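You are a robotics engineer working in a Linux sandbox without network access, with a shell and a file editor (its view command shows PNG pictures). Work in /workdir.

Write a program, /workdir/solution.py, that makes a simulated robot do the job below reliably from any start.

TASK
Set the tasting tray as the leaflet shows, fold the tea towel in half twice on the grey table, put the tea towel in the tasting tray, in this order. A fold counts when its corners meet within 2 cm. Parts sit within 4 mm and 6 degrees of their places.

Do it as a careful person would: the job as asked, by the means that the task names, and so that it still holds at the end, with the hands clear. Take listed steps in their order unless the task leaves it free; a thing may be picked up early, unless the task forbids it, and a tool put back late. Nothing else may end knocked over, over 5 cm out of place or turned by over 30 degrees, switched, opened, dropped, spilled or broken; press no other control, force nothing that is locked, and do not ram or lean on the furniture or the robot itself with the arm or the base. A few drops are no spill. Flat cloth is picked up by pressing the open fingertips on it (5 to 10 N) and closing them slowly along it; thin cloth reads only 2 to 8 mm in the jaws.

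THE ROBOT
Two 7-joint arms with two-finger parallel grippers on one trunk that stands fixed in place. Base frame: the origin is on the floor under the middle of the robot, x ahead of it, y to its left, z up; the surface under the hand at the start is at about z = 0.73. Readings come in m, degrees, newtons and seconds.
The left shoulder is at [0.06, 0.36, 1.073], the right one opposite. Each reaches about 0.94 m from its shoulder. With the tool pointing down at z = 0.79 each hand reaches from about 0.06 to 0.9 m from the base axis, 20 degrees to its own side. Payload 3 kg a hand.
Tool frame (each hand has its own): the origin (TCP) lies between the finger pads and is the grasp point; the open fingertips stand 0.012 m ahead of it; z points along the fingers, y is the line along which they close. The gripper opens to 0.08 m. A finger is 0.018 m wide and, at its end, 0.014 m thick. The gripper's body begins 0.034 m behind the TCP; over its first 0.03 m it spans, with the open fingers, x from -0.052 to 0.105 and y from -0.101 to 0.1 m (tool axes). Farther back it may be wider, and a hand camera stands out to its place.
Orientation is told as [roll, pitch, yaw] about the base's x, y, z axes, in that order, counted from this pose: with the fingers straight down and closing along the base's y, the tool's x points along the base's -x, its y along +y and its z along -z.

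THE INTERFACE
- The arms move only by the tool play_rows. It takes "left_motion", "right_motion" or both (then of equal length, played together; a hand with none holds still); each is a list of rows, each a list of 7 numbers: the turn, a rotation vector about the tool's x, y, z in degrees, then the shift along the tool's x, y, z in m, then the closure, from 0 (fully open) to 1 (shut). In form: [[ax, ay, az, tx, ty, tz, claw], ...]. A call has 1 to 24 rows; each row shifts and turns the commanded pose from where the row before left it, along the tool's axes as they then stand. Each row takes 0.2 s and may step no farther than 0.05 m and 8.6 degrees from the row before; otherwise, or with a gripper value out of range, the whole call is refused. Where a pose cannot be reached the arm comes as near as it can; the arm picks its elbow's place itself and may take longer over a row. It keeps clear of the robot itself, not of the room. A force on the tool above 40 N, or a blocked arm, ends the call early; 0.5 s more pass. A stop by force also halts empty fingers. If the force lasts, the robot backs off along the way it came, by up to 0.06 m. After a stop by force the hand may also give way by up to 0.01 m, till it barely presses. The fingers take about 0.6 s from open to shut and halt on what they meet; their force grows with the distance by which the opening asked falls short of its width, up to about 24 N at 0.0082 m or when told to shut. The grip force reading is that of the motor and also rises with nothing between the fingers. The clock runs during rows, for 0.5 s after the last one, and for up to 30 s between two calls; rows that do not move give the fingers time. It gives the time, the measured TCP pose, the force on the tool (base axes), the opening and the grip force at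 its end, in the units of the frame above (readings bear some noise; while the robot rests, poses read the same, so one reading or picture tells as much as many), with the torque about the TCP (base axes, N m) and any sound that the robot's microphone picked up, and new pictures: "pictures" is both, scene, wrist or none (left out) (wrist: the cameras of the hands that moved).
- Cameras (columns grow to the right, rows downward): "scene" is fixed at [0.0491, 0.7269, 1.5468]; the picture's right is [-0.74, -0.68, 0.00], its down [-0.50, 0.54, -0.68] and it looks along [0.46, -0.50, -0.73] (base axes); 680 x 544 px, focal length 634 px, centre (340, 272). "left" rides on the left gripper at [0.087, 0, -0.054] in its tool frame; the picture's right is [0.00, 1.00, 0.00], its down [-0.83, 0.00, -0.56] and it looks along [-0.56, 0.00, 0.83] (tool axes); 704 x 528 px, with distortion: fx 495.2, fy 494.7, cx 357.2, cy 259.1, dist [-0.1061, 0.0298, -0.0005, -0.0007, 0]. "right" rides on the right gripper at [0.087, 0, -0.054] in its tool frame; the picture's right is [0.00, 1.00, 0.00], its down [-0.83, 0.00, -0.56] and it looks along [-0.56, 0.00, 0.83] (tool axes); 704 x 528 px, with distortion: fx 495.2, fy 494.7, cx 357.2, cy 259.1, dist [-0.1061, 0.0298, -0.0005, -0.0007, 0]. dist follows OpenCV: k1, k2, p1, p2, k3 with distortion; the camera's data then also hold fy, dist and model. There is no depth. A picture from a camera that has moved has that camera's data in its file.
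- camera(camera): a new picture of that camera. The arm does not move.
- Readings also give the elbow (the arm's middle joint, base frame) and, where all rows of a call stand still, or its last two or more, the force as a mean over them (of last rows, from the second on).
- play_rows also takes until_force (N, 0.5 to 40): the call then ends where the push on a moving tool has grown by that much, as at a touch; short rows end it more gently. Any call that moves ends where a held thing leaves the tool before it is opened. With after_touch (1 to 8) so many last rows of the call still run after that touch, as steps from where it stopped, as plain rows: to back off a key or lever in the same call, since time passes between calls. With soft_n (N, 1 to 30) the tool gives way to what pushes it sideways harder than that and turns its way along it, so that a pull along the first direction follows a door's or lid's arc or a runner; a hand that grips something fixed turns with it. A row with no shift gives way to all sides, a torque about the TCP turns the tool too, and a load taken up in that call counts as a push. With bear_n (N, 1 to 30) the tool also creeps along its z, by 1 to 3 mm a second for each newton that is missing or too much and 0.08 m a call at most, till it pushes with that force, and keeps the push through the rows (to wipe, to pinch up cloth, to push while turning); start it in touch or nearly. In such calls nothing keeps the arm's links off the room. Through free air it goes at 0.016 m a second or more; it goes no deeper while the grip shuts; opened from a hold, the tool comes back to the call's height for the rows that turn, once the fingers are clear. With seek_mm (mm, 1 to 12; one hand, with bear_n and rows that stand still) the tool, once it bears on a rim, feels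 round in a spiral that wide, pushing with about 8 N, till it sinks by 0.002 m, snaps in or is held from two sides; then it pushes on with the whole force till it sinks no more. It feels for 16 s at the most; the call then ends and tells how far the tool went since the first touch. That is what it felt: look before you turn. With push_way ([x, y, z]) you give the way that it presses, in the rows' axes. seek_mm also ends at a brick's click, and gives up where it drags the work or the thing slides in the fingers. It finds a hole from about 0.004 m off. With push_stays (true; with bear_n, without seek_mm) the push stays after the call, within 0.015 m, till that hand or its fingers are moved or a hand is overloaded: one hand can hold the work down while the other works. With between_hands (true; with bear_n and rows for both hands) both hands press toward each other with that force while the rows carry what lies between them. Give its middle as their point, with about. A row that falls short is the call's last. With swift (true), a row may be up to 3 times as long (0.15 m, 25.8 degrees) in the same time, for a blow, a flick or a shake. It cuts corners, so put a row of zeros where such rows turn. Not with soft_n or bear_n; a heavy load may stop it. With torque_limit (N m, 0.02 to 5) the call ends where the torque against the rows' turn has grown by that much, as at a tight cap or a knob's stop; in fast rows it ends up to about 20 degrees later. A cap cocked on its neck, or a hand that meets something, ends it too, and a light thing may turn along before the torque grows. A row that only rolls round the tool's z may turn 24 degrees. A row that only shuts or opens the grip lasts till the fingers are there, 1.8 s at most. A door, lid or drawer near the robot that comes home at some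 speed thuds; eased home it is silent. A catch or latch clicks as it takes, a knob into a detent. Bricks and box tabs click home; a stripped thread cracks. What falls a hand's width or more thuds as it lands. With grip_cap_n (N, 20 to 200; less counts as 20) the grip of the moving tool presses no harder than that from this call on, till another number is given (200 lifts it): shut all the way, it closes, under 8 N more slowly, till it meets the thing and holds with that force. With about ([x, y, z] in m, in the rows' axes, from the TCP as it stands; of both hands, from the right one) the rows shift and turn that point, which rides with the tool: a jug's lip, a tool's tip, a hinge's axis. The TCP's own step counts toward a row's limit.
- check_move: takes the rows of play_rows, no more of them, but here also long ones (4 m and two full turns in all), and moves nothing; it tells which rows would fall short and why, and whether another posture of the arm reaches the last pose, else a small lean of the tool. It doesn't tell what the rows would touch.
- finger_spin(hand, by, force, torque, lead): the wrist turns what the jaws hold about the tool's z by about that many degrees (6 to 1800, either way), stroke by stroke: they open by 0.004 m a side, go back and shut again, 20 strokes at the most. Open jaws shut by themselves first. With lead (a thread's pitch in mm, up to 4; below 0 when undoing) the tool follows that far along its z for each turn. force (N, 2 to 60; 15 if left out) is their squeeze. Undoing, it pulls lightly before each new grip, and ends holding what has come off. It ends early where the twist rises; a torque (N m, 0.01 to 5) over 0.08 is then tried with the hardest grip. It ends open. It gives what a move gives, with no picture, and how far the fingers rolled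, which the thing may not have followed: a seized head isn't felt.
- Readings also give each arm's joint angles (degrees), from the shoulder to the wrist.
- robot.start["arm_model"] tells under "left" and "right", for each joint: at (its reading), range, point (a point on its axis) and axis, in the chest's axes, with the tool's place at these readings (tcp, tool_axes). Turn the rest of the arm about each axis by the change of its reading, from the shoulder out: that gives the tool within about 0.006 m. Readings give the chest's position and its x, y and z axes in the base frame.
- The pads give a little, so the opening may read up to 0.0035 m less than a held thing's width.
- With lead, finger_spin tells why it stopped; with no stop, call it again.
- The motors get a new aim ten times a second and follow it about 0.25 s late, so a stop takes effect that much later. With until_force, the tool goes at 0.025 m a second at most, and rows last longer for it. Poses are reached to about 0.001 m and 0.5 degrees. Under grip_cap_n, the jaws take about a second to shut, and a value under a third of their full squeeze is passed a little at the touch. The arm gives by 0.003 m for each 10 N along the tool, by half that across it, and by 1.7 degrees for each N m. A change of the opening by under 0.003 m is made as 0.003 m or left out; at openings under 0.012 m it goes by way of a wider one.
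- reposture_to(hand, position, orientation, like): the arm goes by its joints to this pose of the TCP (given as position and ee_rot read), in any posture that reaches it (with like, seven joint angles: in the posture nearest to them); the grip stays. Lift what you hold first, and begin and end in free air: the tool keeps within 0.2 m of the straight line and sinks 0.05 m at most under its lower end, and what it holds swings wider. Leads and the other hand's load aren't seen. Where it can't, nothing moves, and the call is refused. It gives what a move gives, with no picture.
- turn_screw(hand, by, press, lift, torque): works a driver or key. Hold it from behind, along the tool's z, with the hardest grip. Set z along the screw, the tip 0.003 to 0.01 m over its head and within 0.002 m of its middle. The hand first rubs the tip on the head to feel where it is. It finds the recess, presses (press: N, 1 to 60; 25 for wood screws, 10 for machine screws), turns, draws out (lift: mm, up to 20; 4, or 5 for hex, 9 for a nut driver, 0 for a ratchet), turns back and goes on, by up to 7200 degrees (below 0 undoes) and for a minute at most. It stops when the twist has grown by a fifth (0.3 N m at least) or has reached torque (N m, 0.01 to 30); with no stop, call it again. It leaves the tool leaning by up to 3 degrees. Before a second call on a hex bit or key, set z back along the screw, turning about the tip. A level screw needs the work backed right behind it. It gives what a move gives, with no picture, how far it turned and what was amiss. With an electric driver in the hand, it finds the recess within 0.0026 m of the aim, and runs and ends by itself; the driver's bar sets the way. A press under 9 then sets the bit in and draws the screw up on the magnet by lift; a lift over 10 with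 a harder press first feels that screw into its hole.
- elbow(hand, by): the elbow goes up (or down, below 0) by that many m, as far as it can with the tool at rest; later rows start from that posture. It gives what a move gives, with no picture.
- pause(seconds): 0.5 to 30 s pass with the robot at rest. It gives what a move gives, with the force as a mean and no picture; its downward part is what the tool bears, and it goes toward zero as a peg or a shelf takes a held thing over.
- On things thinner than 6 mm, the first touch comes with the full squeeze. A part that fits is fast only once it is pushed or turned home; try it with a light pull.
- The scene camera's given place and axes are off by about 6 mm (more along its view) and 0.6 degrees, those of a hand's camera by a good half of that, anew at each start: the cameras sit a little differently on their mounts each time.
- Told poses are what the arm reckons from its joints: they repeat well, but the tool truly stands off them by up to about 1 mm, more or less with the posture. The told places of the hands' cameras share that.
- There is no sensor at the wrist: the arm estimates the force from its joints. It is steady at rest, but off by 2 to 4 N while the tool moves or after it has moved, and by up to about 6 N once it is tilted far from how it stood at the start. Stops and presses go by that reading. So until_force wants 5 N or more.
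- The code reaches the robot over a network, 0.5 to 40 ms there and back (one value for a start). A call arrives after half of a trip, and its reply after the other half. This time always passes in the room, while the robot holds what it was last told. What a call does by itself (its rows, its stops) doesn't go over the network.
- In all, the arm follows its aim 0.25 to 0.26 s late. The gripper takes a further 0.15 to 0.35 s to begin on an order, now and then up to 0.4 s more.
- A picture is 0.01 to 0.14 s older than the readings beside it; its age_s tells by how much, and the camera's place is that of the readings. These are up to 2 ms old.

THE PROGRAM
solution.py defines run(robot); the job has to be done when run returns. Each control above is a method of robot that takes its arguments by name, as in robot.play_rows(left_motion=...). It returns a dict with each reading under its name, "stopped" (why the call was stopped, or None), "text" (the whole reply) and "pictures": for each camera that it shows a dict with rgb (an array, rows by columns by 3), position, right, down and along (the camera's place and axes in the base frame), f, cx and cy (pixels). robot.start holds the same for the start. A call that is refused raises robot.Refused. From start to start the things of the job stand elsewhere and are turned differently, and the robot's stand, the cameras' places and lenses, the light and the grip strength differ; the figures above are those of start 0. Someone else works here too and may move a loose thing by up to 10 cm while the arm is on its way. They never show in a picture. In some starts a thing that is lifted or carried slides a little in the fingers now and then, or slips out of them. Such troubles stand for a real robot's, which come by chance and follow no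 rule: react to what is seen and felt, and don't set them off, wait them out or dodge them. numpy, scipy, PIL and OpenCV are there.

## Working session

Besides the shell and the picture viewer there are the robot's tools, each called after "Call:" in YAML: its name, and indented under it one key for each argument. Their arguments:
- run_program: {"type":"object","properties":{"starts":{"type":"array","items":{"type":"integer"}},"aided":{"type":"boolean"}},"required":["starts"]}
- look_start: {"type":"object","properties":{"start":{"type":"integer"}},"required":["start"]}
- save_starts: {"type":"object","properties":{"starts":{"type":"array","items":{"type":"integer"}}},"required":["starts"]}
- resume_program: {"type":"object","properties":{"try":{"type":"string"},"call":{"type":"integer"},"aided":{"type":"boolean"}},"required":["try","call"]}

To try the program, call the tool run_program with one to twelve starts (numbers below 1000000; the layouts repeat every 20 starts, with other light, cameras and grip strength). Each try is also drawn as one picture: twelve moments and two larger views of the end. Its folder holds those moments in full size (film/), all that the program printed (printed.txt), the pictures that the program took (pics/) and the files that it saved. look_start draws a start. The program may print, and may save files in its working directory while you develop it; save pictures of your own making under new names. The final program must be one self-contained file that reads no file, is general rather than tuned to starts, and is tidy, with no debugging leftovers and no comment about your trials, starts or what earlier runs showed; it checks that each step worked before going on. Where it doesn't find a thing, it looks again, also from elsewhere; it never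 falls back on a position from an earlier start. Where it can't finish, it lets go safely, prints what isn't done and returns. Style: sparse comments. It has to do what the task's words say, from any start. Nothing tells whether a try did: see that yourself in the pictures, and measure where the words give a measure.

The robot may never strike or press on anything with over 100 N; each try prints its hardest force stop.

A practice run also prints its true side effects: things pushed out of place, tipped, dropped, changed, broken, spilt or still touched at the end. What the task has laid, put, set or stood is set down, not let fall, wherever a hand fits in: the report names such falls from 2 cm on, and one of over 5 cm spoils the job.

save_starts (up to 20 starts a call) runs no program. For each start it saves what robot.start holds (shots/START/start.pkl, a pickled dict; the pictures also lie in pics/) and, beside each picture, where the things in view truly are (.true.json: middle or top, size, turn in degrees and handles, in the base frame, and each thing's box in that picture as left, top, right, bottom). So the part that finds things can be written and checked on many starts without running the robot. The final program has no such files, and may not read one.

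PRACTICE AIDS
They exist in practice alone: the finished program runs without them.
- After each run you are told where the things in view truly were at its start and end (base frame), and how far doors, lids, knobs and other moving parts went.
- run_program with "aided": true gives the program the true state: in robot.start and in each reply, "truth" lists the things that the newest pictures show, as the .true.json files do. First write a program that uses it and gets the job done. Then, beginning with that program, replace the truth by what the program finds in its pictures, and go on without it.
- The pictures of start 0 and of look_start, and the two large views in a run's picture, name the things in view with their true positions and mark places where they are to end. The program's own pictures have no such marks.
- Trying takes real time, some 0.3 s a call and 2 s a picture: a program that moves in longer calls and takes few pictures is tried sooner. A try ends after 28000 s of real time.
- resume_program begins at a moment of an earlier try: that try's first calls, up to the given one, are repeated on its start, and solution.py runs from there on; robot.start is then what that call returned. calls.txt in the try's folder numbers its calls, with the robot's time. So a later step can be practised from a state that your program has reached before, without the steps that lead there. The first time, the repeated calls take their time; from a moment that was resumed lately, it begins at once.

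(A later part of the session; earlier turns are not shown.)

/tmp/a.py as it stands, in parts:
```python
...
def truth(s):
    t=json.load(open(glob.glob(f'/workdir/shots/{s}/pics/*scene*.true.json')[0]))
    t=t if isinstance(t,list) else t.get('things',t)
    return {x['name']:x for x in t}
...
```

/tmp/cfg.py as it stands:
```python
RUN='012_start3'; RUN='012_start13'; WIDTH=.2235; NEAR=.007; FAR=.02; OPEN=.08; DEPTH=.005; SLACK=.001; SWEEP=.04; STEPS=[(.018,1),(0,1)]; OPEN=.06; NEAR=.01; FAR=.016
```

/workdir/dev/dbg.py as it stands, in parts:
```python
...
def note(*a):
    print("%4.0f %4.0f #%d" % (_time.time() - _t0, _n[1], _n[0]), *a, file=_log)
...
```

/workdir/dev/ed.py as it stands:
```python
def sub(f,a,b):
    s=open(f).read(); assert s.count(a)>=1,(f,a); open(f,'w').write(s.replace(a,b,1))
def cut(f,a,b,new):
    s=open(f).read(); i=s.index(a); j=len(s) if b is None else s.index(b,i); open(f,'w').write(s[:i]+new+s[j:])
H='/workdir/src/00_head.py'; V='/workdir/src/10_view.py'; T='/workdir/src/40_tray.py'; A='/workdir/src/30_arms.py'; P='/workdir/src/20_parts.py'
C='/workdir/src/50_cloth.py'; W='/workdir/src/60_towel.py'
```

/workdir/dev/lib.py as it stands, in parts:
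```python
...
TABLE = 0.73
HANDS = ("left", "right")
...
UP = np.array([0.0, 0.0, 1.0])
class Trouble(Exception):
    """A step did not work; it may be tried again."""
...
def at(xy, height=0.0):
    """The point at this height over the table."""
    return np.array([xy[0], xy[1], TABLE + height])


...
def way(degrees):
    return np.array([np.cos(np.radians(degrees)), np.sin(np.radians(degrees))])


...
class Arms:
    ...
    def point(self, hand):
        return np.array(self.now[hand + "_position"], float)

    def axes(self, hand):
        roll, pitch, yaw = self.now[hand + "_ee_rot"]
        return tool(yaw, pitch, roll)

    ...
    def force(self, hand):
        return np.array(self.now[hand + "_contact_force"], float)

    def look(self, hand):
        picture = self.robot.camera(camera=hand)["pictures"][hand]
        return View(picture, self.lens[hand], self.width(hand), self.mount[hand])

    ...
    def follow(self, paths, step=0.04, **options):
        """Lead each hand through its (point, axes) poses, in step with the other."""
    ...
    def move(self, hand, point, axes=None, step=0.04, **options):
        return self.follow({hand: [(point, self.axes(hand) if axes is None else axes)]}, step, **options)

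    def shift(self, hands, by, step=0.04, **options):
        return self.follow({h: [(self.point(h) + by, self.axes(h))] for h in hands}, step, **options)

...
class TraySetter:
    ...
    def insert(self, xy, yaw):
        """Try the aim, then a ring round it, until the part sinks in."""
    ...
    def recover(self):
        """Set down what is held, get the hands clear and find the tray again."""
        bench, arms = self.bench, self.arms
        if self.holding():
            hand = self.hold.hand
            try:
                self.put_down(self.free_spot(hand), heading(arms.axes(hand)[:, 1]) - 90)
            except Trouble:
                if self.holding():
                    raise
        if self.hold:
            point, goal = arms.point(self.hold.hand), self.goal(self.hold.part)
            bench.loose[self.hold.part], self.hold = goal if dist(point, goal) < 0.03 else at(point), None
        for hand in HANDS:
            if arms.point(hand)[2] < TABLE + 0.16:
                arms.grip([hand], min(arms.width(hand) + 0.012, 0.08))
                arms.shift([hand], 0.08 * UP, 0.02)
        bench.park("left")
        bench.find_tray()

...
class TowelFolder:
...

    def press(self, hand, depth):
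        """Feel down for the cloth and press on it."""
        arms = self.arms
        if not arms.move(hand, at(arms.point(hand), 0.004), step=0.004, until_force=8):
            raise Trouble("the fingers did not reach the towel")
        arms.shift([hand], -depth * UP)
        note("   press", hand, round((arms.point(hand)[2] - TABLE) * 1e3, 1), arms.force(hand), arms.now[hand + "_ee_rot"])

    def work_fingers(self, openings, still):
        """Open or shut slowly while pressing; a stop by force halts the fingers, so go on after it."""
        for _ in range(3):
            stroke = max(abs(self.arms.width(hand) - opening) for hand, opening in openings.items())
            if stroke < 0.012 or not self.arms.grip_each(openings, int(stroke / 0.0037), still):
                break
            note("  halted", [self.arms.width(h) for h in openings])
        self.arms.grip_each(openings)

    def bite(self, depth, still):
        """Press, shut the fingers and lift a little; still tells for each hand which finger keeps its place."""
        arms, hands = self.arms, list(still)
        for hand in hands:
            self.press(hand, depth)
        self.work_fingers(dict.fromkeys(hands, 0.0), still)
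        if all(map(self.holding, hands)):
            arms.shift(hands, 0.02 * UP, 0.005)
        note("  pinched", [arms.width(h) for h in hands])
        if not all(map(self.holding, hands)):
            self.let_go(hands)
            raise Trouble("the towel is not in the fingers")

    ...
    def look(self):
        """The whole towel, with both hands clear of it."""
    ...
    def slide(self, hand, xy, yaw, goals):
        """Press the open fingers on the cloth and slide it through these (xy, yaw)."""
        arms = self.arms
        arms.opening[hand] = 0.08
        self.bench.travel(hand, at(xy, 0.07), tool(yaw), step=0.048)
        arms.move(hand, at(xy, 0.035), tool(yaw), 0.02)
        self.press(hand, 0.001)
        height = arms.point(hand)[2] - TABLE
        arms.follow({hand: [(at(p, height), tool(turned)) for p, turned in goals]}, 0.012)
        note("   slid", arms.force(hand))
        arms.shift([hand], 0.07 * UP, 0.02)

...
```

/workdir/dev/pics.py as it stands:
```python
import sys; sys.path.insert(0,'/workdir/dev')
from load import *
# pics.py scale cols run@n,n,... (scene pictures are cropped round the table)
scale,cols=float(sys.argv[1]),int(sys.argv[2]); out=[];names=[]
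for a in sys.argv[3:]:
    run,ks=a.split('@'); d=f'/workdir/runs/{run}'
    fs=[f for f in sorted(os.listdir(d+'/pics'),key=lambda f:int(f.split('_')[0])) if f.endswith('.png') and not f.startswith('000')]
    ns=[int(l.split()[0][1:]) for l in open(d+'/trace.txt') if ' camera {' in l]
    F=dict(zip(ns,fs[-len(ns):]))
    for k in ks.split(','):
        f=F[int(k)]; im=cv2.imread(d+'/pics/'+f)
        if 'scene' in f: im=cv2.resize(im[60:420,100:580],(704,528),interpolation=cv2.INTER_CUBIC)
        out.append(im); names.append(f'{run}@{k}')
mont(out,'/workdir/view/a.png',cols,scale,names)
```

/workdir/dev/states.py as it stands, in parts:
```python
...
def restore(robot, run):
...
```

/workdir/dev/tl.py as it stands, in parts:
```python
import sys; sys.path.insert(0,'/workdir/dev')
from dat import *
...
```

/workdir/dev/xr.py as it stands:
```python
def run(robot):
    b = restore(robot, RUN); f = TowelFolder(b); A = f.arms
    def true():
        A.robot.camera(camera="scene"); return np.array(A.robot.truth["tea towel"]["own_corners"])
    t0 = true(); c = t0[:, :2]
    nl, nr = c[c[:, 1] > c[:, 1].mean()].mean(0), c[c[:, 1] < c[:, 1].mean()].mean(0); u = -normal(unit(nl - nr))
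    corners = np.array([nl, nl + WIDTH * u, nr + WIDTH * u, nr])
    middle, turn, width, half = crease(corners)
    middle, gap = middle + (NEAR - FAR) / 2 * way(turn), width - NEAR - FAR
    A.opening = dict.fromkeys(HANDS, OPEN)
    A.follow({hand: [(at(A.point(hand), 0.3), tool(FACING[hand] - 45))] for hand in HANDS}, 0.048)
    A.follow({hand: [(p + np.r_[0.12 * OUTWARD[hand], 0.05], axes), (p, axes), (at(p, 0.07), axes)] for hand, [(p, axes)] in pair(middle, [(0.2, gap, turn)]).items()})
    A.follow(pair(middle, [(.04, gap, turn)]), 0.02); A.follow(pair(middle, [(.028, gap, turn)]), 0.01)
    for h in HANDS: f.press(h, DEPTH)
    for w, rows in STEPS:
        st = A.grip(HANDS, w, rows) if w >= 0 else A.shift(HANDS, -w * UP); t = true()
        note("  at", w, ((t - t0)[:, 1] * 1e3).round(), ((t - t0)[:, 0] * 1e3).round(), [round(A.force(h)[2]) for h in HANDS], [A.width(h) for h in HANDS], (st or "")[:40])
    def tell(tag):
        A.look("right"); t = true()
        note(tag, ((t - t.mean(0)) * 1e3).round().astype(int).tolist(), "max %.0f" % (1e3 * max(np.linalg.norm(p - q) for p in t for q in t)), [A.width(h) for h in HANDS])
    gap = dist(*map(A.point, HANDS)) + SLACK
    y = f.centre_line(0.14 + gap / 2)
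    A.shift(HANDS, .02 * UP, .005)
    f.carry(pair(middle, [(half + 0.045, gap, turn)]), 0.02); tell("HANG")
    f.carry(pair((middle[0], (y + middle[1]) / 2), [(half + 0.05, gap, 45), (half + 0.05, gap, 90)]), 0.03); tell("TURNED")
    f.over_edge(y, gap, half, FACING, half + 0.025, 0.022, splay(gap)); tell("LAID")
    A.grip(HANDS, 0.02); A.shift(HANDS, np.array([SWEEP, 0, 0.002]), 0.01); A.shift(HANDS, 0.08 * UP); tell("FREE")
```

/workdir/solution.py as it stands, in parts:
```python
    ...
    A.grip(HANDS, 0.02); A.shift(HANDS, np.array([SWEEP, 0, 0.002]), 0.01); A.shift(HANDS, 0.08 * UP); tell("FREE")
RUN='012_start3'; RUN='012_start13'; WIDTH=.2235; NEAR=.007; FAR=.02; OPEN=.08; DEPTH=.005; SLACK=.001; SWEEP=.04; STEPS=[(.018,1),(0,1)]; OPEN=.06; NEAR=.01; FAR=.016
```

Call:
resume_program:
  try: "077_start13"
  call: 314
  aided: true

```text
start 13: the program ran to its end; ended at 497 s after 36 calls; force stops 0; side effects: none; picture: runs/081_start13/film.png
truly, at the start (base frame, m): tasting cup middle [0.458, -0.245, 0.763], turned -105.0 degrees; infuser basket middle [0.634, -0.314, 0.757], turned -176.0 degrees; cup lid middle [0.48, -0.127, 0.743], turned 46.0 degrees; sand timer middle [0.566, -0.193, 0.772], turned -79.0 degrees; leaf caddy middle [0.663, -0.226, 0.753], turned -167.0 degrees; caddy lid middle [0.694, -0.091, 0.742], turned 133.0 degrees; tea towel middle [0.547, 0.088, 0.75], its own corners [[0.422, 0.097, 0.731], [0.505, 0.045, 0.731], [0.7, 0.125, 0.731], [0.571, 0.022, 0.735]], 19% lying open; grey table top [0.68, -0.135, 0.73], turned -90.0 degrees; tasting tray top [0.643, -0.465, 0.736], turned -90.0 degrees; tasting tray middle [0.595, -0.465, 0.744], turned -90.0 degrees
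truly, at the end (base frame, m): tasting cup middle [0.458, -0.399, 0.769], turned -105.0 degrees; infuser basket middle [0.458, -0.399, 0.787], turned -175.0 degrees; cup lid middle [0.458, -0.4, 0.821], turned 46.0 degrees; sand timer middle [0.458, -0.474, 0.778], turned -159.0 degrees; tea towel middle [0.518, 0.039, 0.735], its own corners [[0.44, -0.069, 0.738], [0.452, -0.063, 0.731], [0.444, -0.061, 0.732], [0.434, -0.057, 0.737]], 26% lying open; grey table top [0.68, -0.135, 0.73], turned -90.0 degrees; tasting tray leaflet middle [0.874, -0.135, 0.863], turned -90.0 degrees; tasting tray middle [0.595, -0.465, 0.744], turned -90.0 degrees
```

```bash
cd /workdir && ./f3 'STEPS=[(.018,1),(0,1)]; OPEN=.06; NEAR=.01; FAR=.016'
```

```text
(no output)
```

Call:
resume_program:
  try: "077_start13"
  call: 314
  aided: true

```text
start 13: the program ran to its end; ended at 497 s after 32 calls; force stops 0; side effects: none; picture: runs/082_start13/film.png
truly, at the start (base frame, m): tasting cup middle [0.458, -0.245, 0.763], turned -105.0 degrees; infuser basket middle [0.634, -0.314, 0.757], turned -176.0 degrees; cup lid middle [0.48, -0.127, 0.743], turned 46.0 degrees; sand timer middle [0.566, -0.193, 0.772], turned -79.0 degrees; leaf caddy middle [0.663, -0.226, 0.753], turned -167.0 degrees; caddy lid middle [0.694, -0.091, 0.742], turned 133.0 degrees; tea towel middle [0.547, 0.088, 0.75], its own corners [[0.422, 0.097, 0.731], [0.505, 0.045, 0.731], [0.7, 0.125, 0.731], [0.571, 0.022, 0.735]], 19% lying open; grey table top [0.68, -0.135, 0.73], turned -90.0 degrees; tasting tray top [0.643, -0.465, 0.736], turned -90.0 degrees; tasting tray middle [0.595, -0.465, 0.744], turned -90.0 degrees
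truly, at the end (base frame, m): tasting cup middle [0.458, -0.399, 0.769], turned -105.0 degrees; infuser basket middle [0.458, -0.399, 0.787], turned -175.0 degrees; cup lid middle [0.458, -0.4, 0.821], turned 46.0 degrees; sand timer middle [0.458, -0.474, 0.778], turned -159.0 degrees; tea towel middle [0.493, 0.025, 0.735], its own corners [[0.429, -0.085, 0.737], [0.443, -0.089, 0.731], [0.439, -0.091, 0.732], [0.412, -0.072, 0.735]], 28% lying open; grey table top [0.68, -0.135, 0.73], turned -90.0 degrees; tasting tray leaflet middle [0.874, -0.135, 0.863], turned -90.0 degrees; tasting tray middle [0.595, -0.465, 0.744], turned -90.0 degrees
```

```bash
cd /workdir && a=""; for r in 081 082; do grep -v mount runs/${r}_start13/log.txt | cut -c1-190; n=$(grep " camera {" runs/${r}_start13/trace.txt | grep -v scene | cut -d' ' -f1 | tr -d '#' | tail -4 | paste -sd,); a="$a ${r}_start13@$n"; done; python3 dev/pics.py .5 4 $a
```

```text
  11  471 #9    press left 15.7 [-4.9  1.6 12.8] [0.0, -13.6, -179.1]
  15  473 #11    press right 16.7 [-4.8 -1.8 14.9] [-0.1, -14.1, 0.9]
  20  475 #13   at 0.05 [-15.  17.  16. -14.] [ 2. -1.  0.  0.] [0, 12] [0.05, 0.0477] 
  26  477 #15   at 0.018 [-31.  32.  31. -31.] [-1. -4. -3. -3.] [0, 14] [0.0174, 0.0163] 
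  29  478 #17   at -0.003 [-31.  32.  31. -31.] [-2. -5. -4. -4.] [-1, 6] [0.017, 0.0163] 
  32  479 #19   at 0 [-33.  35.  33. -32.] [-2. -4. -3. -3.] [1, 7] [0.0037, 0.0041] 
  42  483 #23 HANG [[-5, 21, 4], [4, -17, 2], [2, -15, -5], [1, 12, -1]] max 39 [0.0037, 0.0041]
  51  486 #26 TURNED [[-22, -6, 5], [16, 3, 2], [14, 1, -5], [-7, 2, -1]] max 39 [0.0033, 0.0041]
  71  493 #31 LAID [[-6, -6, 3], [11, 1, -3], [3, 2, -2], [-8, 4, 2]] max 20 [0.0037, 0.0041]
  80  497 #36 FREE [[-3, -7, 4], [10, -1, -3], [2, 2, -2], [-9, 5, 3]] max 20 [0.0196, 0.02]
  10  470 #9    press left 15.6 [-2.7 -0.9 11.3] [0.0, -13.4, -179.4]
  14  473 #11    press right 16.8 [-2.2  0.  12.1] [-0.1, -13.9, 0.4]
  20  475 #13   at 0.018 [-21.  24.  23. -20.] [ 1. -3. -2. -1.] [0, 12] [0.0174, 0.0181] 
  25  477 #15   at 0 [-27.  33.  32. -25.] [  4. -10.  -9.   2.] [3, 11] [0.003, 0.0041] 
  36  481 #19 HANG [[-2, 11, 4], [-3, -14, 9], [-7, -10, 3], [10, 12, -14]] max 37 [0.003, 0.0041]
  45  484 #22 TURNED [[-14, -2, 4], [9, -2, 8], [10, -7, 3], [-5, 12, -15]] max 30 [0.003, 0.0041]
  64  492 #27 LAID [[-4, 0, 3], [14, -6, -3], [10, -8, -1], [-19, 14, 1]] max 39 [0.0033, 0.0044]
  76  497 #32 FREE [[-2, -1, 3], [12, -5, -3], [8, -7, -2], [-19, 12, 1]] max 36 [0.02, 0.02]
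```

View /workdir/view/a.png

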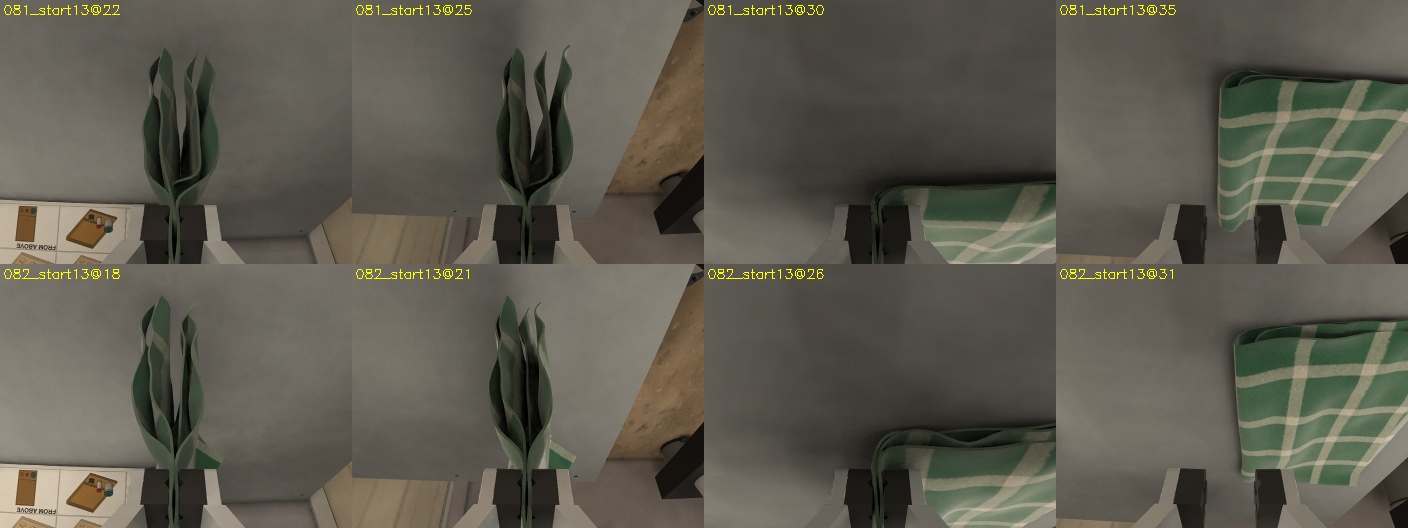

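```bash
cd /workdir && cat > /tmp/e.py <<'EOF'
import sys; sys.path.insert(0,'/workdir/dev')
from ed import *
cut(W,'    def press(','    def work_fingers(','''    def press(self, hands, depth):
        """Feel down for the cloth and press on it; a stop ends the press of both hands, so both touch first."""
        arms = self.arms
        for hand in hands:
            if not arms.move(hand, at(arms.point(hand), 0.004), step=0.004, until_force=8):
                raise Trouble("the fingers did not reach the towel")
        arms.shift(hands, -depth * UP)
        note("   press", [(round((arms.point(h)[2] - TABLE) * 1e3, 1), round(arms.force(h)[2])) for h in hands])

''')
sub(W,'''        for hand in hands:
            self.press(hand, depth)
''','''        self.press(hands, depth)
''')
for _ in range(3): sub(W,'''        for hand in HANDS:
            self.press(hand, 0.002)
''','''        self.press(HANDS, 0.002)
''')
sub(W,'self.press(hand, 0.001)','self.press([hand], 0.001)')
sub('/workdir/dev/xr.py','for h in HANDS: f.press(h, DEPTH)','f.press(HANDS, DEPTH)')
sub('/workdir/dev/xr.py','/ 2 * way(turn), width','/ 2 * way(turn) + OFF * way(turn + 90), width')
EOF
python3 /tmp/e.py
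sed -i 's/DEPTH=.005;/DEPTH=.004; OFF=.007;/' f3; ./f3 'STEPS=[(.05,1),(.018,1),(0,1)]'
cat > s3 <<'EOF'
#!/bin/bash
cd /workdir; a=""; for r in "$@"; do echo $r; grep -v mount runs/${r}_start13/log.txt | cut -c11-150; done
EOF
chmod +x s3
```

```text
(no output)
```

Call:
resume_program:
  try: "077_start13"
  call: 314
  aided: true

```text
start 13: the program ran to its end; ended at 501 s after 33 calls; force stops 0; side effects: none; picture: runs/083_start13/film.png
truly, at the start (base frame, m): tasting cup middle [0.458, -0.245, 0.763], turned -105.0 degrees; infuser basket middle [0.634, -0.314, 0.757], turned -176.0 degrees; cup lid middle [0.48, -0.127, 0.743], turned 46.0 degrees; sand timer middle [0.566, -0.193, 0.772], turned -79.0 degrees; leaf caddy middle [0.663, -0.226, 0.753], turned -167.0 degrees; caddy lid middle [0.694, -0.091, 0.742], turned 133.0 degrees; tea towel middle [0.547, 0.088, 0.75], its own corners [[0.422, 0.097, 0.731], [0.505, 0.045, 0.731], [0.7, 0.125, 0.731], [0.571, 0.022, 0.735]], 19% lying open; grey table top [0.68, -0.135, 0.73], turned -90.0 degrees; tasting tray top [0.643, -0.465, 0.736], turned -90.0 degrees; tasting tray middle [0.595, -0.465, 0.744], turned -90.0 degrees
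truly, at the end (base frame, m): tasting cup middle [0.458, -0.399, 0.769], turned -105.0 degrees; infuser basket middle [0.458, -0.399, 0.787], turned -175.0 degrees; cup lid middle [0.458, -0.4, 0.821], turned 46.0 degrees; sand timer middle [0.458, -0.474, 0.778], turned -159.0 degrees; tea towel middle [0.514, 0.034, 0.735], its own corners [[0.462, -0.084, 0.737], [0.444, -0.071, 0.733], [0.44, -0.069, 0.734], [0.444, -0.066, 0.739]], 27% lying open; grey table top [0.68, -0.135, 0.73], turned -90.0 degrees; tasting tray leaflet middle [0.874, -0.135, 0.863], turned -90.0 degrees; tasting tray middle [0.595, -0.465, 0.744], turned -90.0 degrees
```

```bash
cd /workdir && ./f3 'STEPS=[(.018,1),(-.003,1),(0,1)]; OPEN=.06; NEAR=.007; FAR=.016'
```

```text
(no output)
```

Call:
resume_program:
  try: "077_start13"
  call: 314
  aided: true

```text
start 13: the program ran to its end; ended at 500 s after 33 calls; force stops 0; side effects: none; picture: runs/084_start13/film.png
truly, at the start (base frame, m): tasting cup middle [0.458, -0.245, 0.763], turned -105.0 degrees; infuser basket middle [0.634, -0.314, 0.757], turned -176.0 degrees; cup lid middle [0.48, -0.127, 0.743], turned 46.0 degrees; sand timer middle [0.566, -0.193, 0.772], turned -79.0 degrees; leaf caddy middle [0.663, -0.226, 0.753], turned -167.0 degrees; caddy lid middle [0.694, -0.091, 0.742], turned 133.0 degrees; tea towel middle [0.547, 0.088, 0.75], its own corners [[0.422, 0.097, 0.731], [0.505, 0.045, 0.731], [0.7, 0.125, 0.731], [0.571, 0.022, 0.735]], 19% lying open; grey table top [0.68, -0.135, 0.73], turned -90.0 degrees; tasting tray top [0.643, -0.465, 0.736], turned -90.0 degrees; tasting tray middle [0.595, -0.465, 0.744], turned -90.0 degrees
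truly, at the end (base frame, m): tasting cup middle [0.458, -0.399, 0.769], turned -105.0 degrees; infuser basket middle [0.458, -0.399, 0.787], turned -175.0 degrees; cup lid middle [0.458, -0.4, 0.821], turned 46.0 degrees; sand timer middle [0.458, -0.474, 0.778], turned -159.0 degrees; leaf caddy middle [0.457, -0.537, 0.759], turned 142.0 degrees; tea towel middle [0.482, 0.035, 0.736], its own corners [[0.425, -0.077, 0.736], [0.42, -0.08, 0.732], [0.403, -0.07, 0.731], [0.401, -0.054, 0.739]], 28% lying open; grey table top [0.68, -0.135, 0.73], turned -90.0 degrees; tasting tray leaflet middle [0.874, -0.135, 0.863], turned -90.0 degrees; tasting tray middle [0.595, -0.465, 0.744], turned -90.0 degrees
```

```bash
cd /workdir && ./f3 'STEPS=[(.018,1),(-.003,1),(0,1)]; NEAR=.011; FAR=.014'
```

```text
(no output)
```

Call:
resume_program:
  try: "077_start13"
  call: 314
  aided: true

```text
start 13: the program ran to its end; ended at 504 s after 33 calls; force stops 0; side effects: none; picture: runs/085_start13/film.png
truly, at the start (base frame, m): tasting cup middle [0.458, -0.245, 0.763], turned -105.0 degrees; infuser basket middle [0.634, -0.314, 0.757], turned -176.0 degrees; cup lid middle [0.48, -0.127, 0.743], turned 46.0 degrees; sand timer middle [0.566, -0.193, 0.772], turned -79.0 degrees; leaf caddy middle [0.663, -0.226, 0.753], turned -167.0 degrees; caddy lid middle [0.694, -0.091, 0.742], turned 133.0 degrees; tea towel middle [0.547, 0.088, 0.75], its own corners [[0.422, 0.097, 0.731], [0.505, 0.045, 0.731], [0.7, 0.125, 0.731], [0.571, 0.022, 0.735]], 19% lying open; grey table top [0.68, -0.135, 0.73], turned -90.0 degrees; tasting tray top [0.643, -0.465, 0.736], turned -90.0 degrees; tasting tray middle [0.595, -0.465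, 0.744], turned -90.0 degrees
truly, at the end (base frame, m): tasting cup middle [0.458, -0.399, 0.769], turned -105.0 degrees; infuser basket middle [0.458, -0.399, 0.787], turned -175.0 degrees; cup lid middle [0.458, -0.4, 0.821], turned 46.0 degrees; sand timer middle [0.458, -0.474, 0.778], turned -159.0 degrees; tea towel middle [0.504, 0.028, 0.735], its own corners [[0.461, -0.087, 0.738], [0.438, -0.085, 0.733], [0.433, -0.083, 0.735], [0.437, -0.069, 0.74]], 27% lying open; grey table top [0.68, -0.135, 0.73], turned -90.0 degrees; tasting tray leaflet middle [0.874, -0.135, 0.863], turned -90.0 degrees; tasting tray middle [0.595, -0.465, 0.744], turned -90.0 degrees
```

```bash
cd /workdir && ./s3 083 084 085
```

```text
083
#10    press [(15.9, 8), (16.7, 11)]
#12   at 0.05 [-14.  17.  16. -14.] [ 2. -1.  0.  1.] [6, 11] [0.0496, 0.0485] 
#14   at 0.018 [-30.  32.  31. -29.] [ 1. -2. -1.  0.] [8, 11] [0.017, 0.0174] 
#16   at 0 [-35.  37.  36. -34.] [ 1. -2. -1. -1.] [10, 10] [0.0037, 0.0085] 
#20 HANG [[-9, 12, 9], [5, -10, -2], [3, -8, -6], [1, 6, 0]] max 28 [0.0037, 0.0044]
#23 TURNED [[-10, -11, 10], [9, 5, -1], [7, 3, -5], [-6, 4, -3]] max 27 [0.0033, 0.0041]
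#28 LAID [[4, -11, 2], [3, 3, -3], [-1, 4, -2], [-6, 5, 3]] max 18 [0.0037, 0.0044]
#33 FREE [[15, -11, 1], [-4, 2, -3], [-8, 4, -2], [-4, 7, 3]] max 27 [0.0196, 0.02]
084
#10    press [(15.8, 8), (16.7, 11)]
#12   at 0.018 [-21.  23.  22. -20.] [ 2. -1.  0.  1.] [8, 11] [0.0178, 0.0163] 
#14   at -0.003 [-21.  23.  21. -20.] [ 2. -1.  0.  0.] [1, 6] [0.0174, 0.0163] 
#16   at 0 [-24.  29.  27. -20.] [ 2. -3. -2.  2.] [2, 6] [0.0044, 0.0033] 
#20 HANG [[-6, 17, 12], [-5, -14, 7], [0, -13, -10], [11, 8, -8]] max 38 [0.0044, 0.0033]
#23 TURNED [[-15, -6, 12], [12, -6, 6], [11, 0, -8], [-8, 12, -9]] max 33 [0.0044, 0.003]
#28 LAID [[9, -8, 2], [8, -8, -2], [-8, 1, -3], [-10, 14, 4]] max 29 [0.0044, 0.003]
#33 FREE [[13, -7, 2], [8, -10, -2], [-9, 0, -3], [-11, 16, 5]] max 33 [0.0204, 0.02]
085
#10    press [(15.7, 9), (16.8, 14)]
#12   at 0.018 [-31.  33.  32. -31.] [ 1. -3. -2.  0.] [8, 10] [0.0163, 0.0159] 
#14   at -0.003 [-31.  32.  32. -30.] [ 1. -2. -2. -1.] [2, 2] [0.0178, 0.0178] 
#16   at 0 [-35.  36.  35. -33.] [ 1. -2. -1.  0.] [2, 2] [0.0044, 0.0074] 
#20 HANG [[-6, 10, 13], [-2, -10, -1], [-3, -6, -8], [10, 7, -4]] max 27 [0.0044, 0.0074]
#23 TURNED [[-9, -7, 15], [13, -1, -3], [11, -4, -9], [-14, 11, -3]] max 31 [0.0041, 0.0059]
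#28 LAID [[8, -4, 3], [3, -5, -4], [-3, -3, -3], [-9, 13, 3]] max 24 [0.0041, 0.0063]
#33 FREE [[19, -6, 2], [-4, -4, -3], [-9, -2, -1], [-5, 12, 4]] max 30 [0.02, 0.0204]
```

```bash
cd /workdir && ./f3 'STEPS=[(.018,1),(-.003,1),(0,1)]; OFF=0; FAR=.016'
```

```text
(no output)
```

Call:
resume_program:
  try: "077_start13"
  call: 314
  aided: true

```text
start 13: the program ran to its end; ended at 505 s after 33 calls; force stops 0; side effects: none; picture: runs/086_start13/film.png
truly, at the start (base frame, m): tasting cup middle [0.458, -0.245, 0.763], turned -105.0 degrees; infuser basket middle [0.634, -0.314, 0.757], turned -176.0 degrees; cup lid middle [0.48, -0.127, 0.743], turned 46.0 degrees; sand timer middle [0.566, -0.193, 0.772], turned -79.0 degrees; leaf caddy middle [0.663, -0.226, 0.753], turned -167.0 degrees; caddy lid middle [0.694, -0.091, 0.742], turned 133.0 degrees; tea towel middle [0.547, 0.088, 0.75], its own corners [[0.422, 0.097, 0.731], [0.505, 0.045, 0.731], [0.7, 0.125, 0.731], [0.571, 0.022, 0.735]], 19% lying open; grey table top [0.68, -0.135, 0.73], turned -90.0 degrees; tasting tray top [0.643, -0.465, 0.736], turned -90.0 degrees; tasting tray middle [0.595, -0.465, 0.744], turned -90.0 degrees
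truly, at the end (base frame, m): tasting cup middle [0.458, -0.399, 0.769], turned -105.0 degrees; infuser basket middle [0.458, -0.399, 0.787], turned -175.0 degrees; cup lid middle [0.458, -0.4, 0.821], turned 46.0 degrees; sand timer middle [0.458, -0.474, 0.778], turned -159.0 degrees; leaf caddy middle [0.457, -0.537, 0.759], turned 142.0 degrees; tea towel middle [0.517, 0.033, 0.735], its own corners [[0.448, -0.078, 0.736], [0.456, -0.075, 0.731], [0.45, -0.072, 0.731], [0.429, -0.058, 0.736]], 27% lying open; grey table top [0.68, -0.135, 0.73], turned -90.0 degrees; tasting tray leaflet middle [0.874, -0.135, 0.863], turned -90.0 degrees; tasting tray middle [0.595, -0.465, 0.744], turned -90.0 degrees
```

```bash
cd /workdir && ./f3 'STEPS=[(.018,1),(0,1)]; OFF=0; FAR=.016'
```

```text
(no output)
```

Call:
resume_program:
  try: "077_start13"
  call: 314
  aided: true

```text
start 13: the program ran to its end; ended at 495 s after 31 calls; force stops 0; side effects: none; picture: runs/087_start13/film.png
truly, at the start (base frame, m): tasting cup middle [0.458, -0.245, 0.763], turned -105.0 degrees; infuser basket middle [0.634, -0.314, 0.757], turned -176.0 degrees; cup lid middle [0.48, -0.127, 0.743], turned 46.0 degrees; sand timer middle [0.566, -0.193, 0.772], turned -79.0 degrees; leaf caddy middle [0.663, -0.226, 0.753], turned -167.0 degrees; caddy lid middle [0.694, -0.091, 0.742], turned 133.0 degrees; tea towel middle [0.547, 0.088, 0.75], its own corners [[0.422, 0.097, 0.731], [0.505, 0.045, 0.731], [0.7, 0.125, 0.731], [0.571, 0.022, 0.735]], 19% lying open; grey table top [0.68, -0.135, 0.73], turned -90.0 degrees; tasting tray top [0.643, -0.465, 0.736], turned -90.0 degrees; tasting tray middle [0.595, -0.465, 0.744], turned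 -90.0 degrees
truly, at the end (base frame, m): tasting cup middle [0.458, -0.399, 0.769], turned -105.0 degrees; infuser basket middle [0.458, -0.399, 0.787], turned -175.0 degrees; cup lid middle [0.458, -0.4, 0.821], turned 46.0 degrees; sand timer middle [0.458, -0.474, 0.778], turned -159.0 degrees; leaf caddy middle [0.457, -0.537, 0.759], turned 142.0 degrees; tea towel middle [0.519, 0.031, 0.735], its own corners [[0.447, -0.077, 0.738], [0.459, -0.077, 0.731], [0.453, -0.073, 0.732], [0.439, -0.067, 0.736]], 26% lying open; grey table top [0.68, -0.135, 0.73], turned -90.0 degrees; tasting tray leaflet middle [0.874, -0.135, 0.863], turned -90.0 degrees; tasting tray middle [0.595, -0.465, 0.744], turned -90.0 degrees
```

```bash
cd /workdir && ./f3 'STEPS=[(.018,1),(-.003,1),(0,1)]; OFF=-.003; FAR=.016'
```

```text
(no output)
```

Call:
resume_program:
  try: "077_start13"
  call: 314
  aided: true

```text
start 13: the program ran to its end; ended at 497 s after 33 calls; force stops 0; side effects: none; picture: runs/088_start13/film.png
truly, at the start (base frame, m): tasting cup middle [0.458, -0.245, 0.763], turned -105.0 degrees; infuser basket middle [0.634, -0.314, 0.757], turned -176.0 degrees; cup lid middle [0.48, -0.127, 0.743], turned 46.0 degrees; sand timer middle [0.566, -0.193, 0.772], turned -79.0 degrees; leaf caddy middle [0.663, -0.226, 0.753], turned -167.0 degrees; caddy lid middle [0.694, -0.091, 0.742], turned 133.0 degrees; tea towel middle [0.547, 0.088, 0.75], its own corners [[0.422, 0.097, 0.731], [0.505, 0.045, 0.731], [0.7, 0.125, 0.731], [0.571, 0.022, 0.735]], 19% lying open; grey table top [0.68, -0.135, 0.73], turned -90.0 degrees; tasting tray top [0.643, -0.465, 0.736], turned -90.0 degrees; tasting tray middle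 [0.595, -0.465, 0.744], turned -90.0 degrees
truly, at the end (base frame, m): tasting cup middle [0.458, -0.399, 0.769], turned -105.0 degrees; infuser basket middle [0.458, -0.399, 0.787], turned -175.0 degrees; cup lid middle [0.458, -0.4, 0.821], turned 46.0 degrees; sand timer middle [0.458, -0.474, 0.778], turned -159.0 degrees; leaf caddy middle [0.457, -0.537, 0.759], turned 142.0 degrees; tea towel middle [0.519, 0.03, 0.735], its own corners [[0.447, -0.078, 0.739], [0.459, -0.077, 0.731], [0.45, -0.074, 0.732], [0.442, -0.07, 0.737]], 26% lying open; grey table top [0.68, -0.135, 0.73], turned -90.0 degrees; tasting tray leaflet middle [0.874, -0.135, 0.863], turned -90.0 degrees; tasting tray middle [0.595, -0.465, 0.744], turned -90.0 degrees
```

```bash
cd /workdir && ./s3 086 087 088; a=""; for r in 083 085 086 087 088 084; do n=$(grep " camera {" runs/${r}_start13/trace.txt | grep -v scene | cut -d' ' -f1 | tr -d '#' | tail -4 | head -1); a="$a ${r}_start13@$n"; done; python3 dev/pics.py .7 3 $a
```

```text
086
#10    press [(15.7, 8), (16.7, 10)]
#12   at 0.018 [-30.  33.  32. -30.] [ 2. -2. -1.  0.] [7, 9] [0.0166, 0.0166] 
#14   at -0.003 [-30.  33.  31. -29.] [ 1. -2. -2. -1.] [4, 3] [0.017, 0.017] 
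#16   at 0 [-30.  35.  33. -29.] [ 2. -1.  0.  0.] [6, 3] [0.0037, 0.0052] 
#20 HANG [[-8, 16, 6], [1, -14, 0], [1, -11, -5], [5, 8, -1]] max 32 [0.0037, 0.0052]
#23 TURNED [[-10, -7, 3], [9, -2, 9], [8, -1, 3], [-9, 10, -15]] max 32 [0.0037, 0.0048]
#28 LAID [[-4, -6, 2], [13, -4, -2], [6, -1, -1], [-16, 12, 2]] max 33 [0.0037, 0.0052]
#33 FREE [[2, -7, 2], [10, -4, -3], [4, -1, -3], [-17, 13, 2]] max 32 [0.02, 0.0204]
087
#10    press [(15.5, 8), (16.6, 12)]
#12   at 0.018 [-30.  32.  31. -30.] [ 1. -2. -1.  0.] [7, 10] [0.0163, 0.0166] 
#14   at 0 [-33.  35.  34. -33.] [2. 0. 0. 0.] [7, 11] [0.0037, 0.0041] 
#18 HANG [[-5, 23, 5], [1, -20, 1], [2, -17, -5], [4, 12, 0]] max 44 [0.0037, 0.0041]
#21 TURNED [[-26, -6, 6], [25, 0, 0], [22, 0, -6], [-21, 6, 2]] max 52 [0.0037, 0.0041]
#26 LAID [[-7, -4, 4], [12, -2, -3], [5, 1, -1], [-9, 6, 1]] max 23 [0.0041, 0.0041]
#31 FREE [[-3, -4, 4], [10, -4, -3], [4, 1, -2], [-11, 6, 2]] max 23 [0.02, 0.02]
088
#10    press [(15.6, 7), (16.8, 9)]
#12   at 0.018 [-31.  32.  31. -31.] [ 2. -2. -1.  1.] [7, 10] [0.0185, 0.0166] 
#14   at -0.003 [-30.  32.  31. -30.] [ 1. -2. -1.  0.] [2, 5] [0.0178, 0.0163] 
#16   at 0 [-33.  33.  32. -32.] [ 1. -1.  0. -1.] [3, 4] [0.0037, 0.0041] 
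#20 HANG [[-7, 17, 5], [3, -13, 3], [1, -11, -4], [2, 6, -3]] max 32 [0.0037, 0.0041]
#23 TURNED [[-12, -8, 6], [11, 2, 1], [10, 4, -5], [-9, 4, -3]] max 27 [0.0037, 0.0041]
#28 LAID [[-6, -5, 4], [11, -2, -3], [2, 2, -2], [-7, 5, 2]] max 19 [0.0037, 0.0041]
#33 FREE [[-3, -3, 4], [10, -2, -4], [1, 1, -3], [-8, 5, 2]] max 19 [0.0196, 0.02]
```

View /workdir/view/a.png

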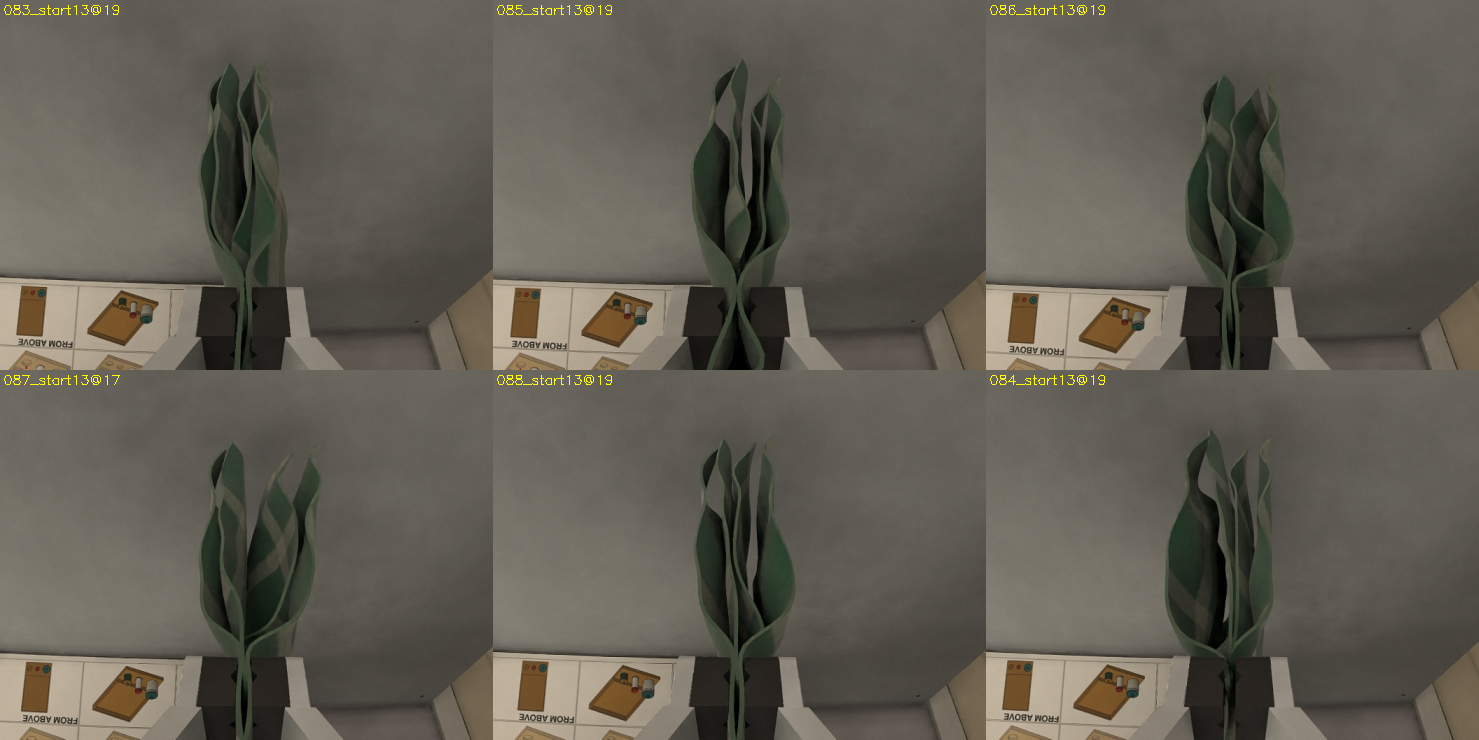

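```bash
cd /workdir; cat > dev/xs.py <<'EOF'
def run(robot):
    b = restore(robot, RUN); f = TowelFolder(b); A = f.arms
    def tell(tag):
        A.look("right"); A.robot.camera(camera="scene"); T = A.robot.truth["tea towel"]; t = np.array(T["own_corners"])
        note(tag, (t.mean(0) * 1e3).round(), ((t - t.mean(0)) * 1e3).round().astype(int).tolist(), "max %.0f" % (1e3 * max(np.linalg.norm(p - q) for p in t for q in t)), T.get("top_z"), [round(A.force(h)[2]) for h in HANDS])
    def go(dx, dz, step=.005): A.shift(HANDS, np.array([dx, 0, dz]), step); tell((dx, dz))
    def grip(w): A.grip(HANDS, w); tell(w)
    def tilt(deg, dx, dz):
        R = Rotation.from_euler("y", deg, degrees=True).as_matrix()
        st = A.follow({h: [(A.point(h) + [dx, 0, dz], R @ A.axes(h))] for h in HANDS}, .005); tell(("tilt", deg, st))
    exec(DO)
EOF
cat > f4 <<'EOF'
#!/bin/bash
cd /workdir; ./rx dev/xs.py "RUN='012_start13'; DO='$1'"
EOF
chmod +x f4; ./f4 'grip(.03); go(0,.012); go(.015,0); go(.012,-.002); go(.008,-.006); go(0,-.006); go(0,.05,.02)'
```

```text
(no output)
```

Call:
resume_program:
  try: "087_start13"
  call: 340
  aided: true

```text
start 13: the program ran to its end; ended at 500 s after 23 calls; force stops 0; side effects: none; picture: runs/089_start13/film.png
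truly, at the start (base frame, m): tasting cup middle [0.458, -0.245, 0.763], turned -105.0 degrees; infuser basket middle [0.634, -0.314, 0.757], turned -176.0 degrees; cup lid middle [0.48, -0.127, 0.743], turned 46.0 degrees; sand timer middle [0.566, -0.193, 0.772], turned -79.0 degrees; leaf caddy middle [0.663, -0.226, 0.753], turned -167.0 degrees; caddy lid middle [0.694, -0.091, 0.742], turned 133.0 degrees; tea towel middle [0.547, 0.088, 0.75], its own corners [[0.422, 0.097, 0.731], [0.505, 0.045, 0.731], [0.7, 0.125, 0.731], [0.571, 0.022, 0.735]], 19% lying open; grey table top [0.68, -0.135, 0.73], turned -90.0 degrees; tasting tray top [0.643, -0.465, 0.736], turned -90.0 degrees; tasting tray middle [0.595, -0.465, 0.744], turned -90.0 degrees
truly, at the end (base frame, m): tasting cup middle [0.458, -0.399, 0.769], turned -105.0 degrees; infuser basket middle [0.458, -0.399, 0.787], turned -175.0 degrees; cup lid middle [0.458, -0.4, 0.821], turned 46.0 degrees; tea towel middle [0.497, 0.032, 0.734], its own corners [[0.421, -0.07, 0.739], [0.437, -0.079, 0.731], [0.431, -0.076, 0.732], [0.417, -0.063, 0.736]], 26% lying open; tasting tray leaflet middle [0.874, -0.135, 0.863], turned -90.0 degrees; tasting tray middle [0.595, -0.465, 0.744], turned -90.0 degrees
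```

```bash
cd /workdir && ./f4 'tilt(32,0,.014); grip(.02); go(.015,.004); go(.015,0); go(.01,0); go(0,.05,.02)'
```

```text
(no output)
```

Call:
resume_program:
  try: "087_start13"
  call: 340
  aided: true

```text
start 13: the program ran to its end; ended at 499 s after 20 calls; force stops 0; side effects: none; picture: runs/090_start13/film.png
truly, at the start (base frame, m): tasting cup middle [0.458, -0.245, 0.763], turned -105.0 degrees; infuser basket middle [0.634, -0.314, 0.757], turned -176.0 degrees; cup lid middle [0.48, -0.127, 0.743], turned 46.0 degrees; sand timer middle [0.566, -0.193, 0.772], turned -79.0 degrees; leaf caddy middle [0.663, -0.226, 0.753], turned -167.0 degrees; caddy lid middle [0.694, -0.091, 0.742], turned 133.0 degrees; tea towel middle [0.547, 0.088, 0.75], its own corners [[0.422, 0.097, 0.731], [0.505, 0.045, 0.731], [0.7, 0.125, 0.731], [0.571, 0.022, 0.735]], 19% lying open; grey table top [0.68, -0.135, 0.73], turned -90.0 degrees; tasting tray top [0.643, -0.465, 0.736], turned -90.0 degrees; tasting tray middle [0.595, -0.465, 0.744], turned -90.0 degrees
truly, at the end (base frame, m): tea towel middle [0.491, 0.03, 0.735], its own corners [[0.419, -0.079, 0.739], [0.437, -0.08, 0.731], [0.43, -0.077, 0.733], [0.416, -0.071, 0.735]], 25% lying open; grey table top [0.68, -0.135, 0.73], turned -90.0 degrees; tasting tray leaflet middle [0.874, -0.135, 0.863], turned -90.0 degrees; tasting tray middle [0.595, -0.465, 0.744], turned -90.0 degrees
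```

```bash
cd /workdir && cat > s4 <<'EOF'
#!/bin/bash
# s4 count cols scale runs...
cd /workdir; k=$1; c=$2; s=$3; shift 3; ./s3 "$@"; a=""; for r in "$@"; do n=$(grep " camera {" runs/${r}_start13/trace.txt | grep -v scene | cut -d' ' -f1 | tr -d '#' | tail -$k | paste -sd,); a="$a ${r}_start13@$n"; done; python3 dev/pics.py $s $c $a
EOF
chmod +x s4; ./s4 7 5 .45 089 090
```

```text
089
#5 0.03 [426. -76. 734.] [[-8, -4, 4], [12, -3, -3], [6, 1, -1], [-10, 6, 1]] max 23 0.767 [1, 1]
#8 (0, 0.012) [426. -76. 734.] [[-8, -4, 5], [12, -3, -3], [6, 1, -1], [-10, 6, 1]] max 23 0.769 [1, 0]
#11 (0.015, 0) [425. -76. 734.] [[-7, -3, 5], [12, -3, -3], [5, 0, -1], [-9, 5, 1]] max 23 0.76 [0, 2]
#14 (0.012, -0.002) [426. -73. 734.] [[-8, 1, 5], [12, -6, -4], [6, -3, -3], [-10, 7, 0]] max 25 0.756 [1, 1]
#17 (0.008, -0.006) [426. -72. 734.] [[-6, 2, 5], [11, -7, -3], [5, -4, -2], [-10, 9, 2]] max 26 0.75 [-1, 3]
#20 (0, -0.006) [426. -72. 734.] [[-6, 2, 5], [11, -7, -3], [5, -4, -2], [-10, 9, 2]] max 26 0.749 [0, 4]
#23 (0, 0.05) [426. -72. 734.] [[-6, 2, 5], [11, -7, -3], [5, -4, -2], [-10, 9, 2]] max 26 0.75 [0, -1]
090
#5 ('tilt', 32, None) [425. -77. 734.] [[-7, -3, 4], [12, -3, -3], [5, 0, -1], [-9, 6, 1]] max 23 0.778 [1, 3]
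#8 0.02 [425. -76. 734.] [[-7, -3, 5], [12, -4, -3], [5, 1, -1], [-9, 6, 1]] max 23 0.78 [1, 2]
#11 (0.015, 0.004) [426. -76. 734.] [[-7, -3, 5], [12, -4, -3], [5, 1, -1], [-10, 6, 1]] max 23 0.77 [1, 0]
#14 (0.015, 0) [426. -77. 734.] [[-7, -2, 5], [12, -3, -3], [5, 0, -1], [-10, 6, 1]] max 23 0.764 [2, 1]
#17 (0.01, 0) [426. -77. 734.] [[-7, -2, 5], [12, -3, -3], [5, 0, -1], [-10, 6, 1]] max 23 0.764 [0, 1]
#20 (0, 0.05) [426. -77. 734.] [[-7, -2, 5], [12, -3, -3], [5, 0, -1], [-10, 6, 1]] max 23 0.764 [1, -1]
```

View /workdir/view/a.png

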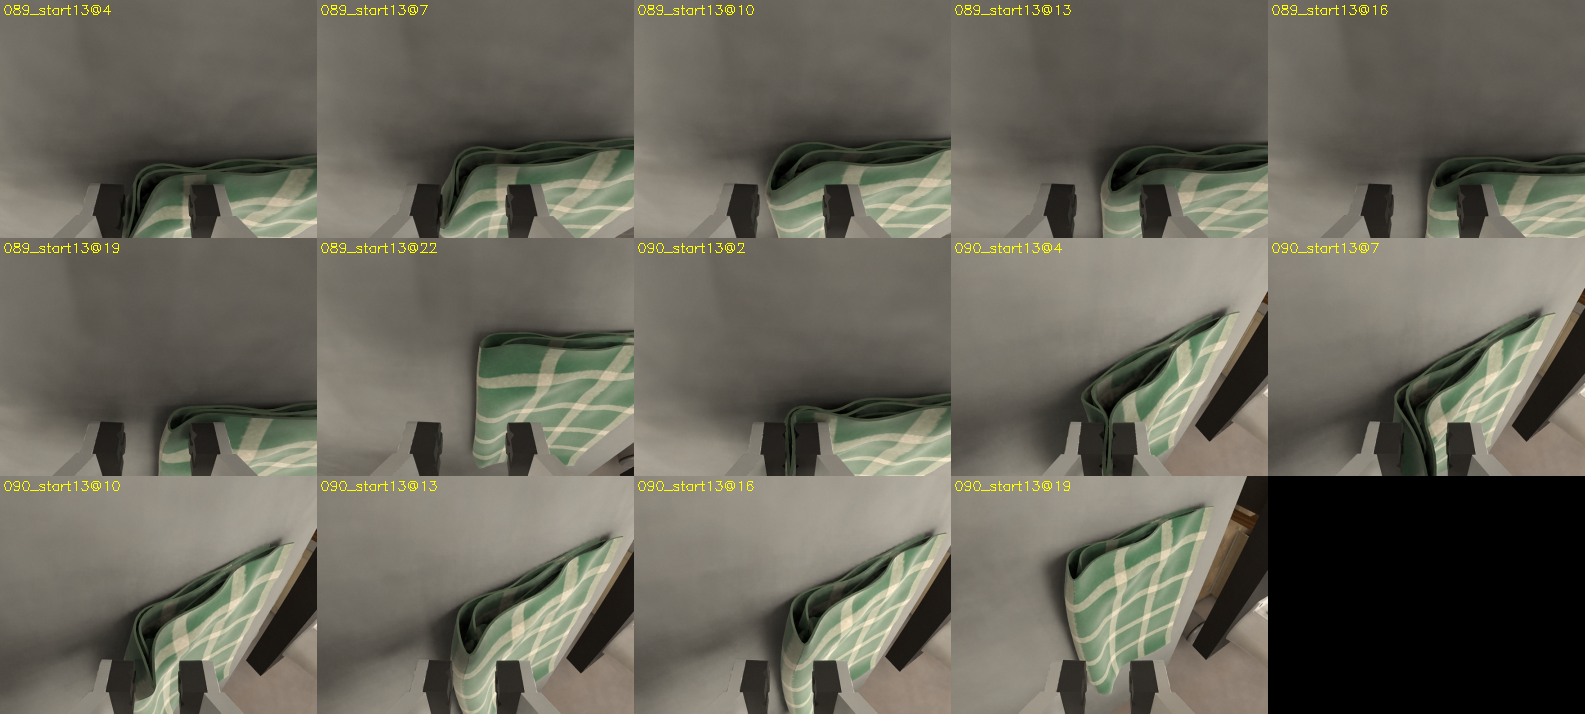

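```bash
cd /workdir && sed -i 's/^    exec(DO)/    gap = dist(*map(A.point, HANDS)); y = f.centre_line(0.14 + gap \/ 2)\n    def lead(*pl, step=.02): f.lead(abreast(y, gap, [(f.near + x, z) for x, z in pl]), FACING, step, RIDGE, splay(gap)); tell(pl[-1])\n    exec(DO)/' dev/xs.py && ./f4 'lead((-.045,.19),(-.045,.07),(-.02,.022)); lead((.03,.022),step=.01); lead((.17,.022)); grip(.02); go(.04,.002,.01); go(0,.05,.02)'
```

```text
(no output)
```

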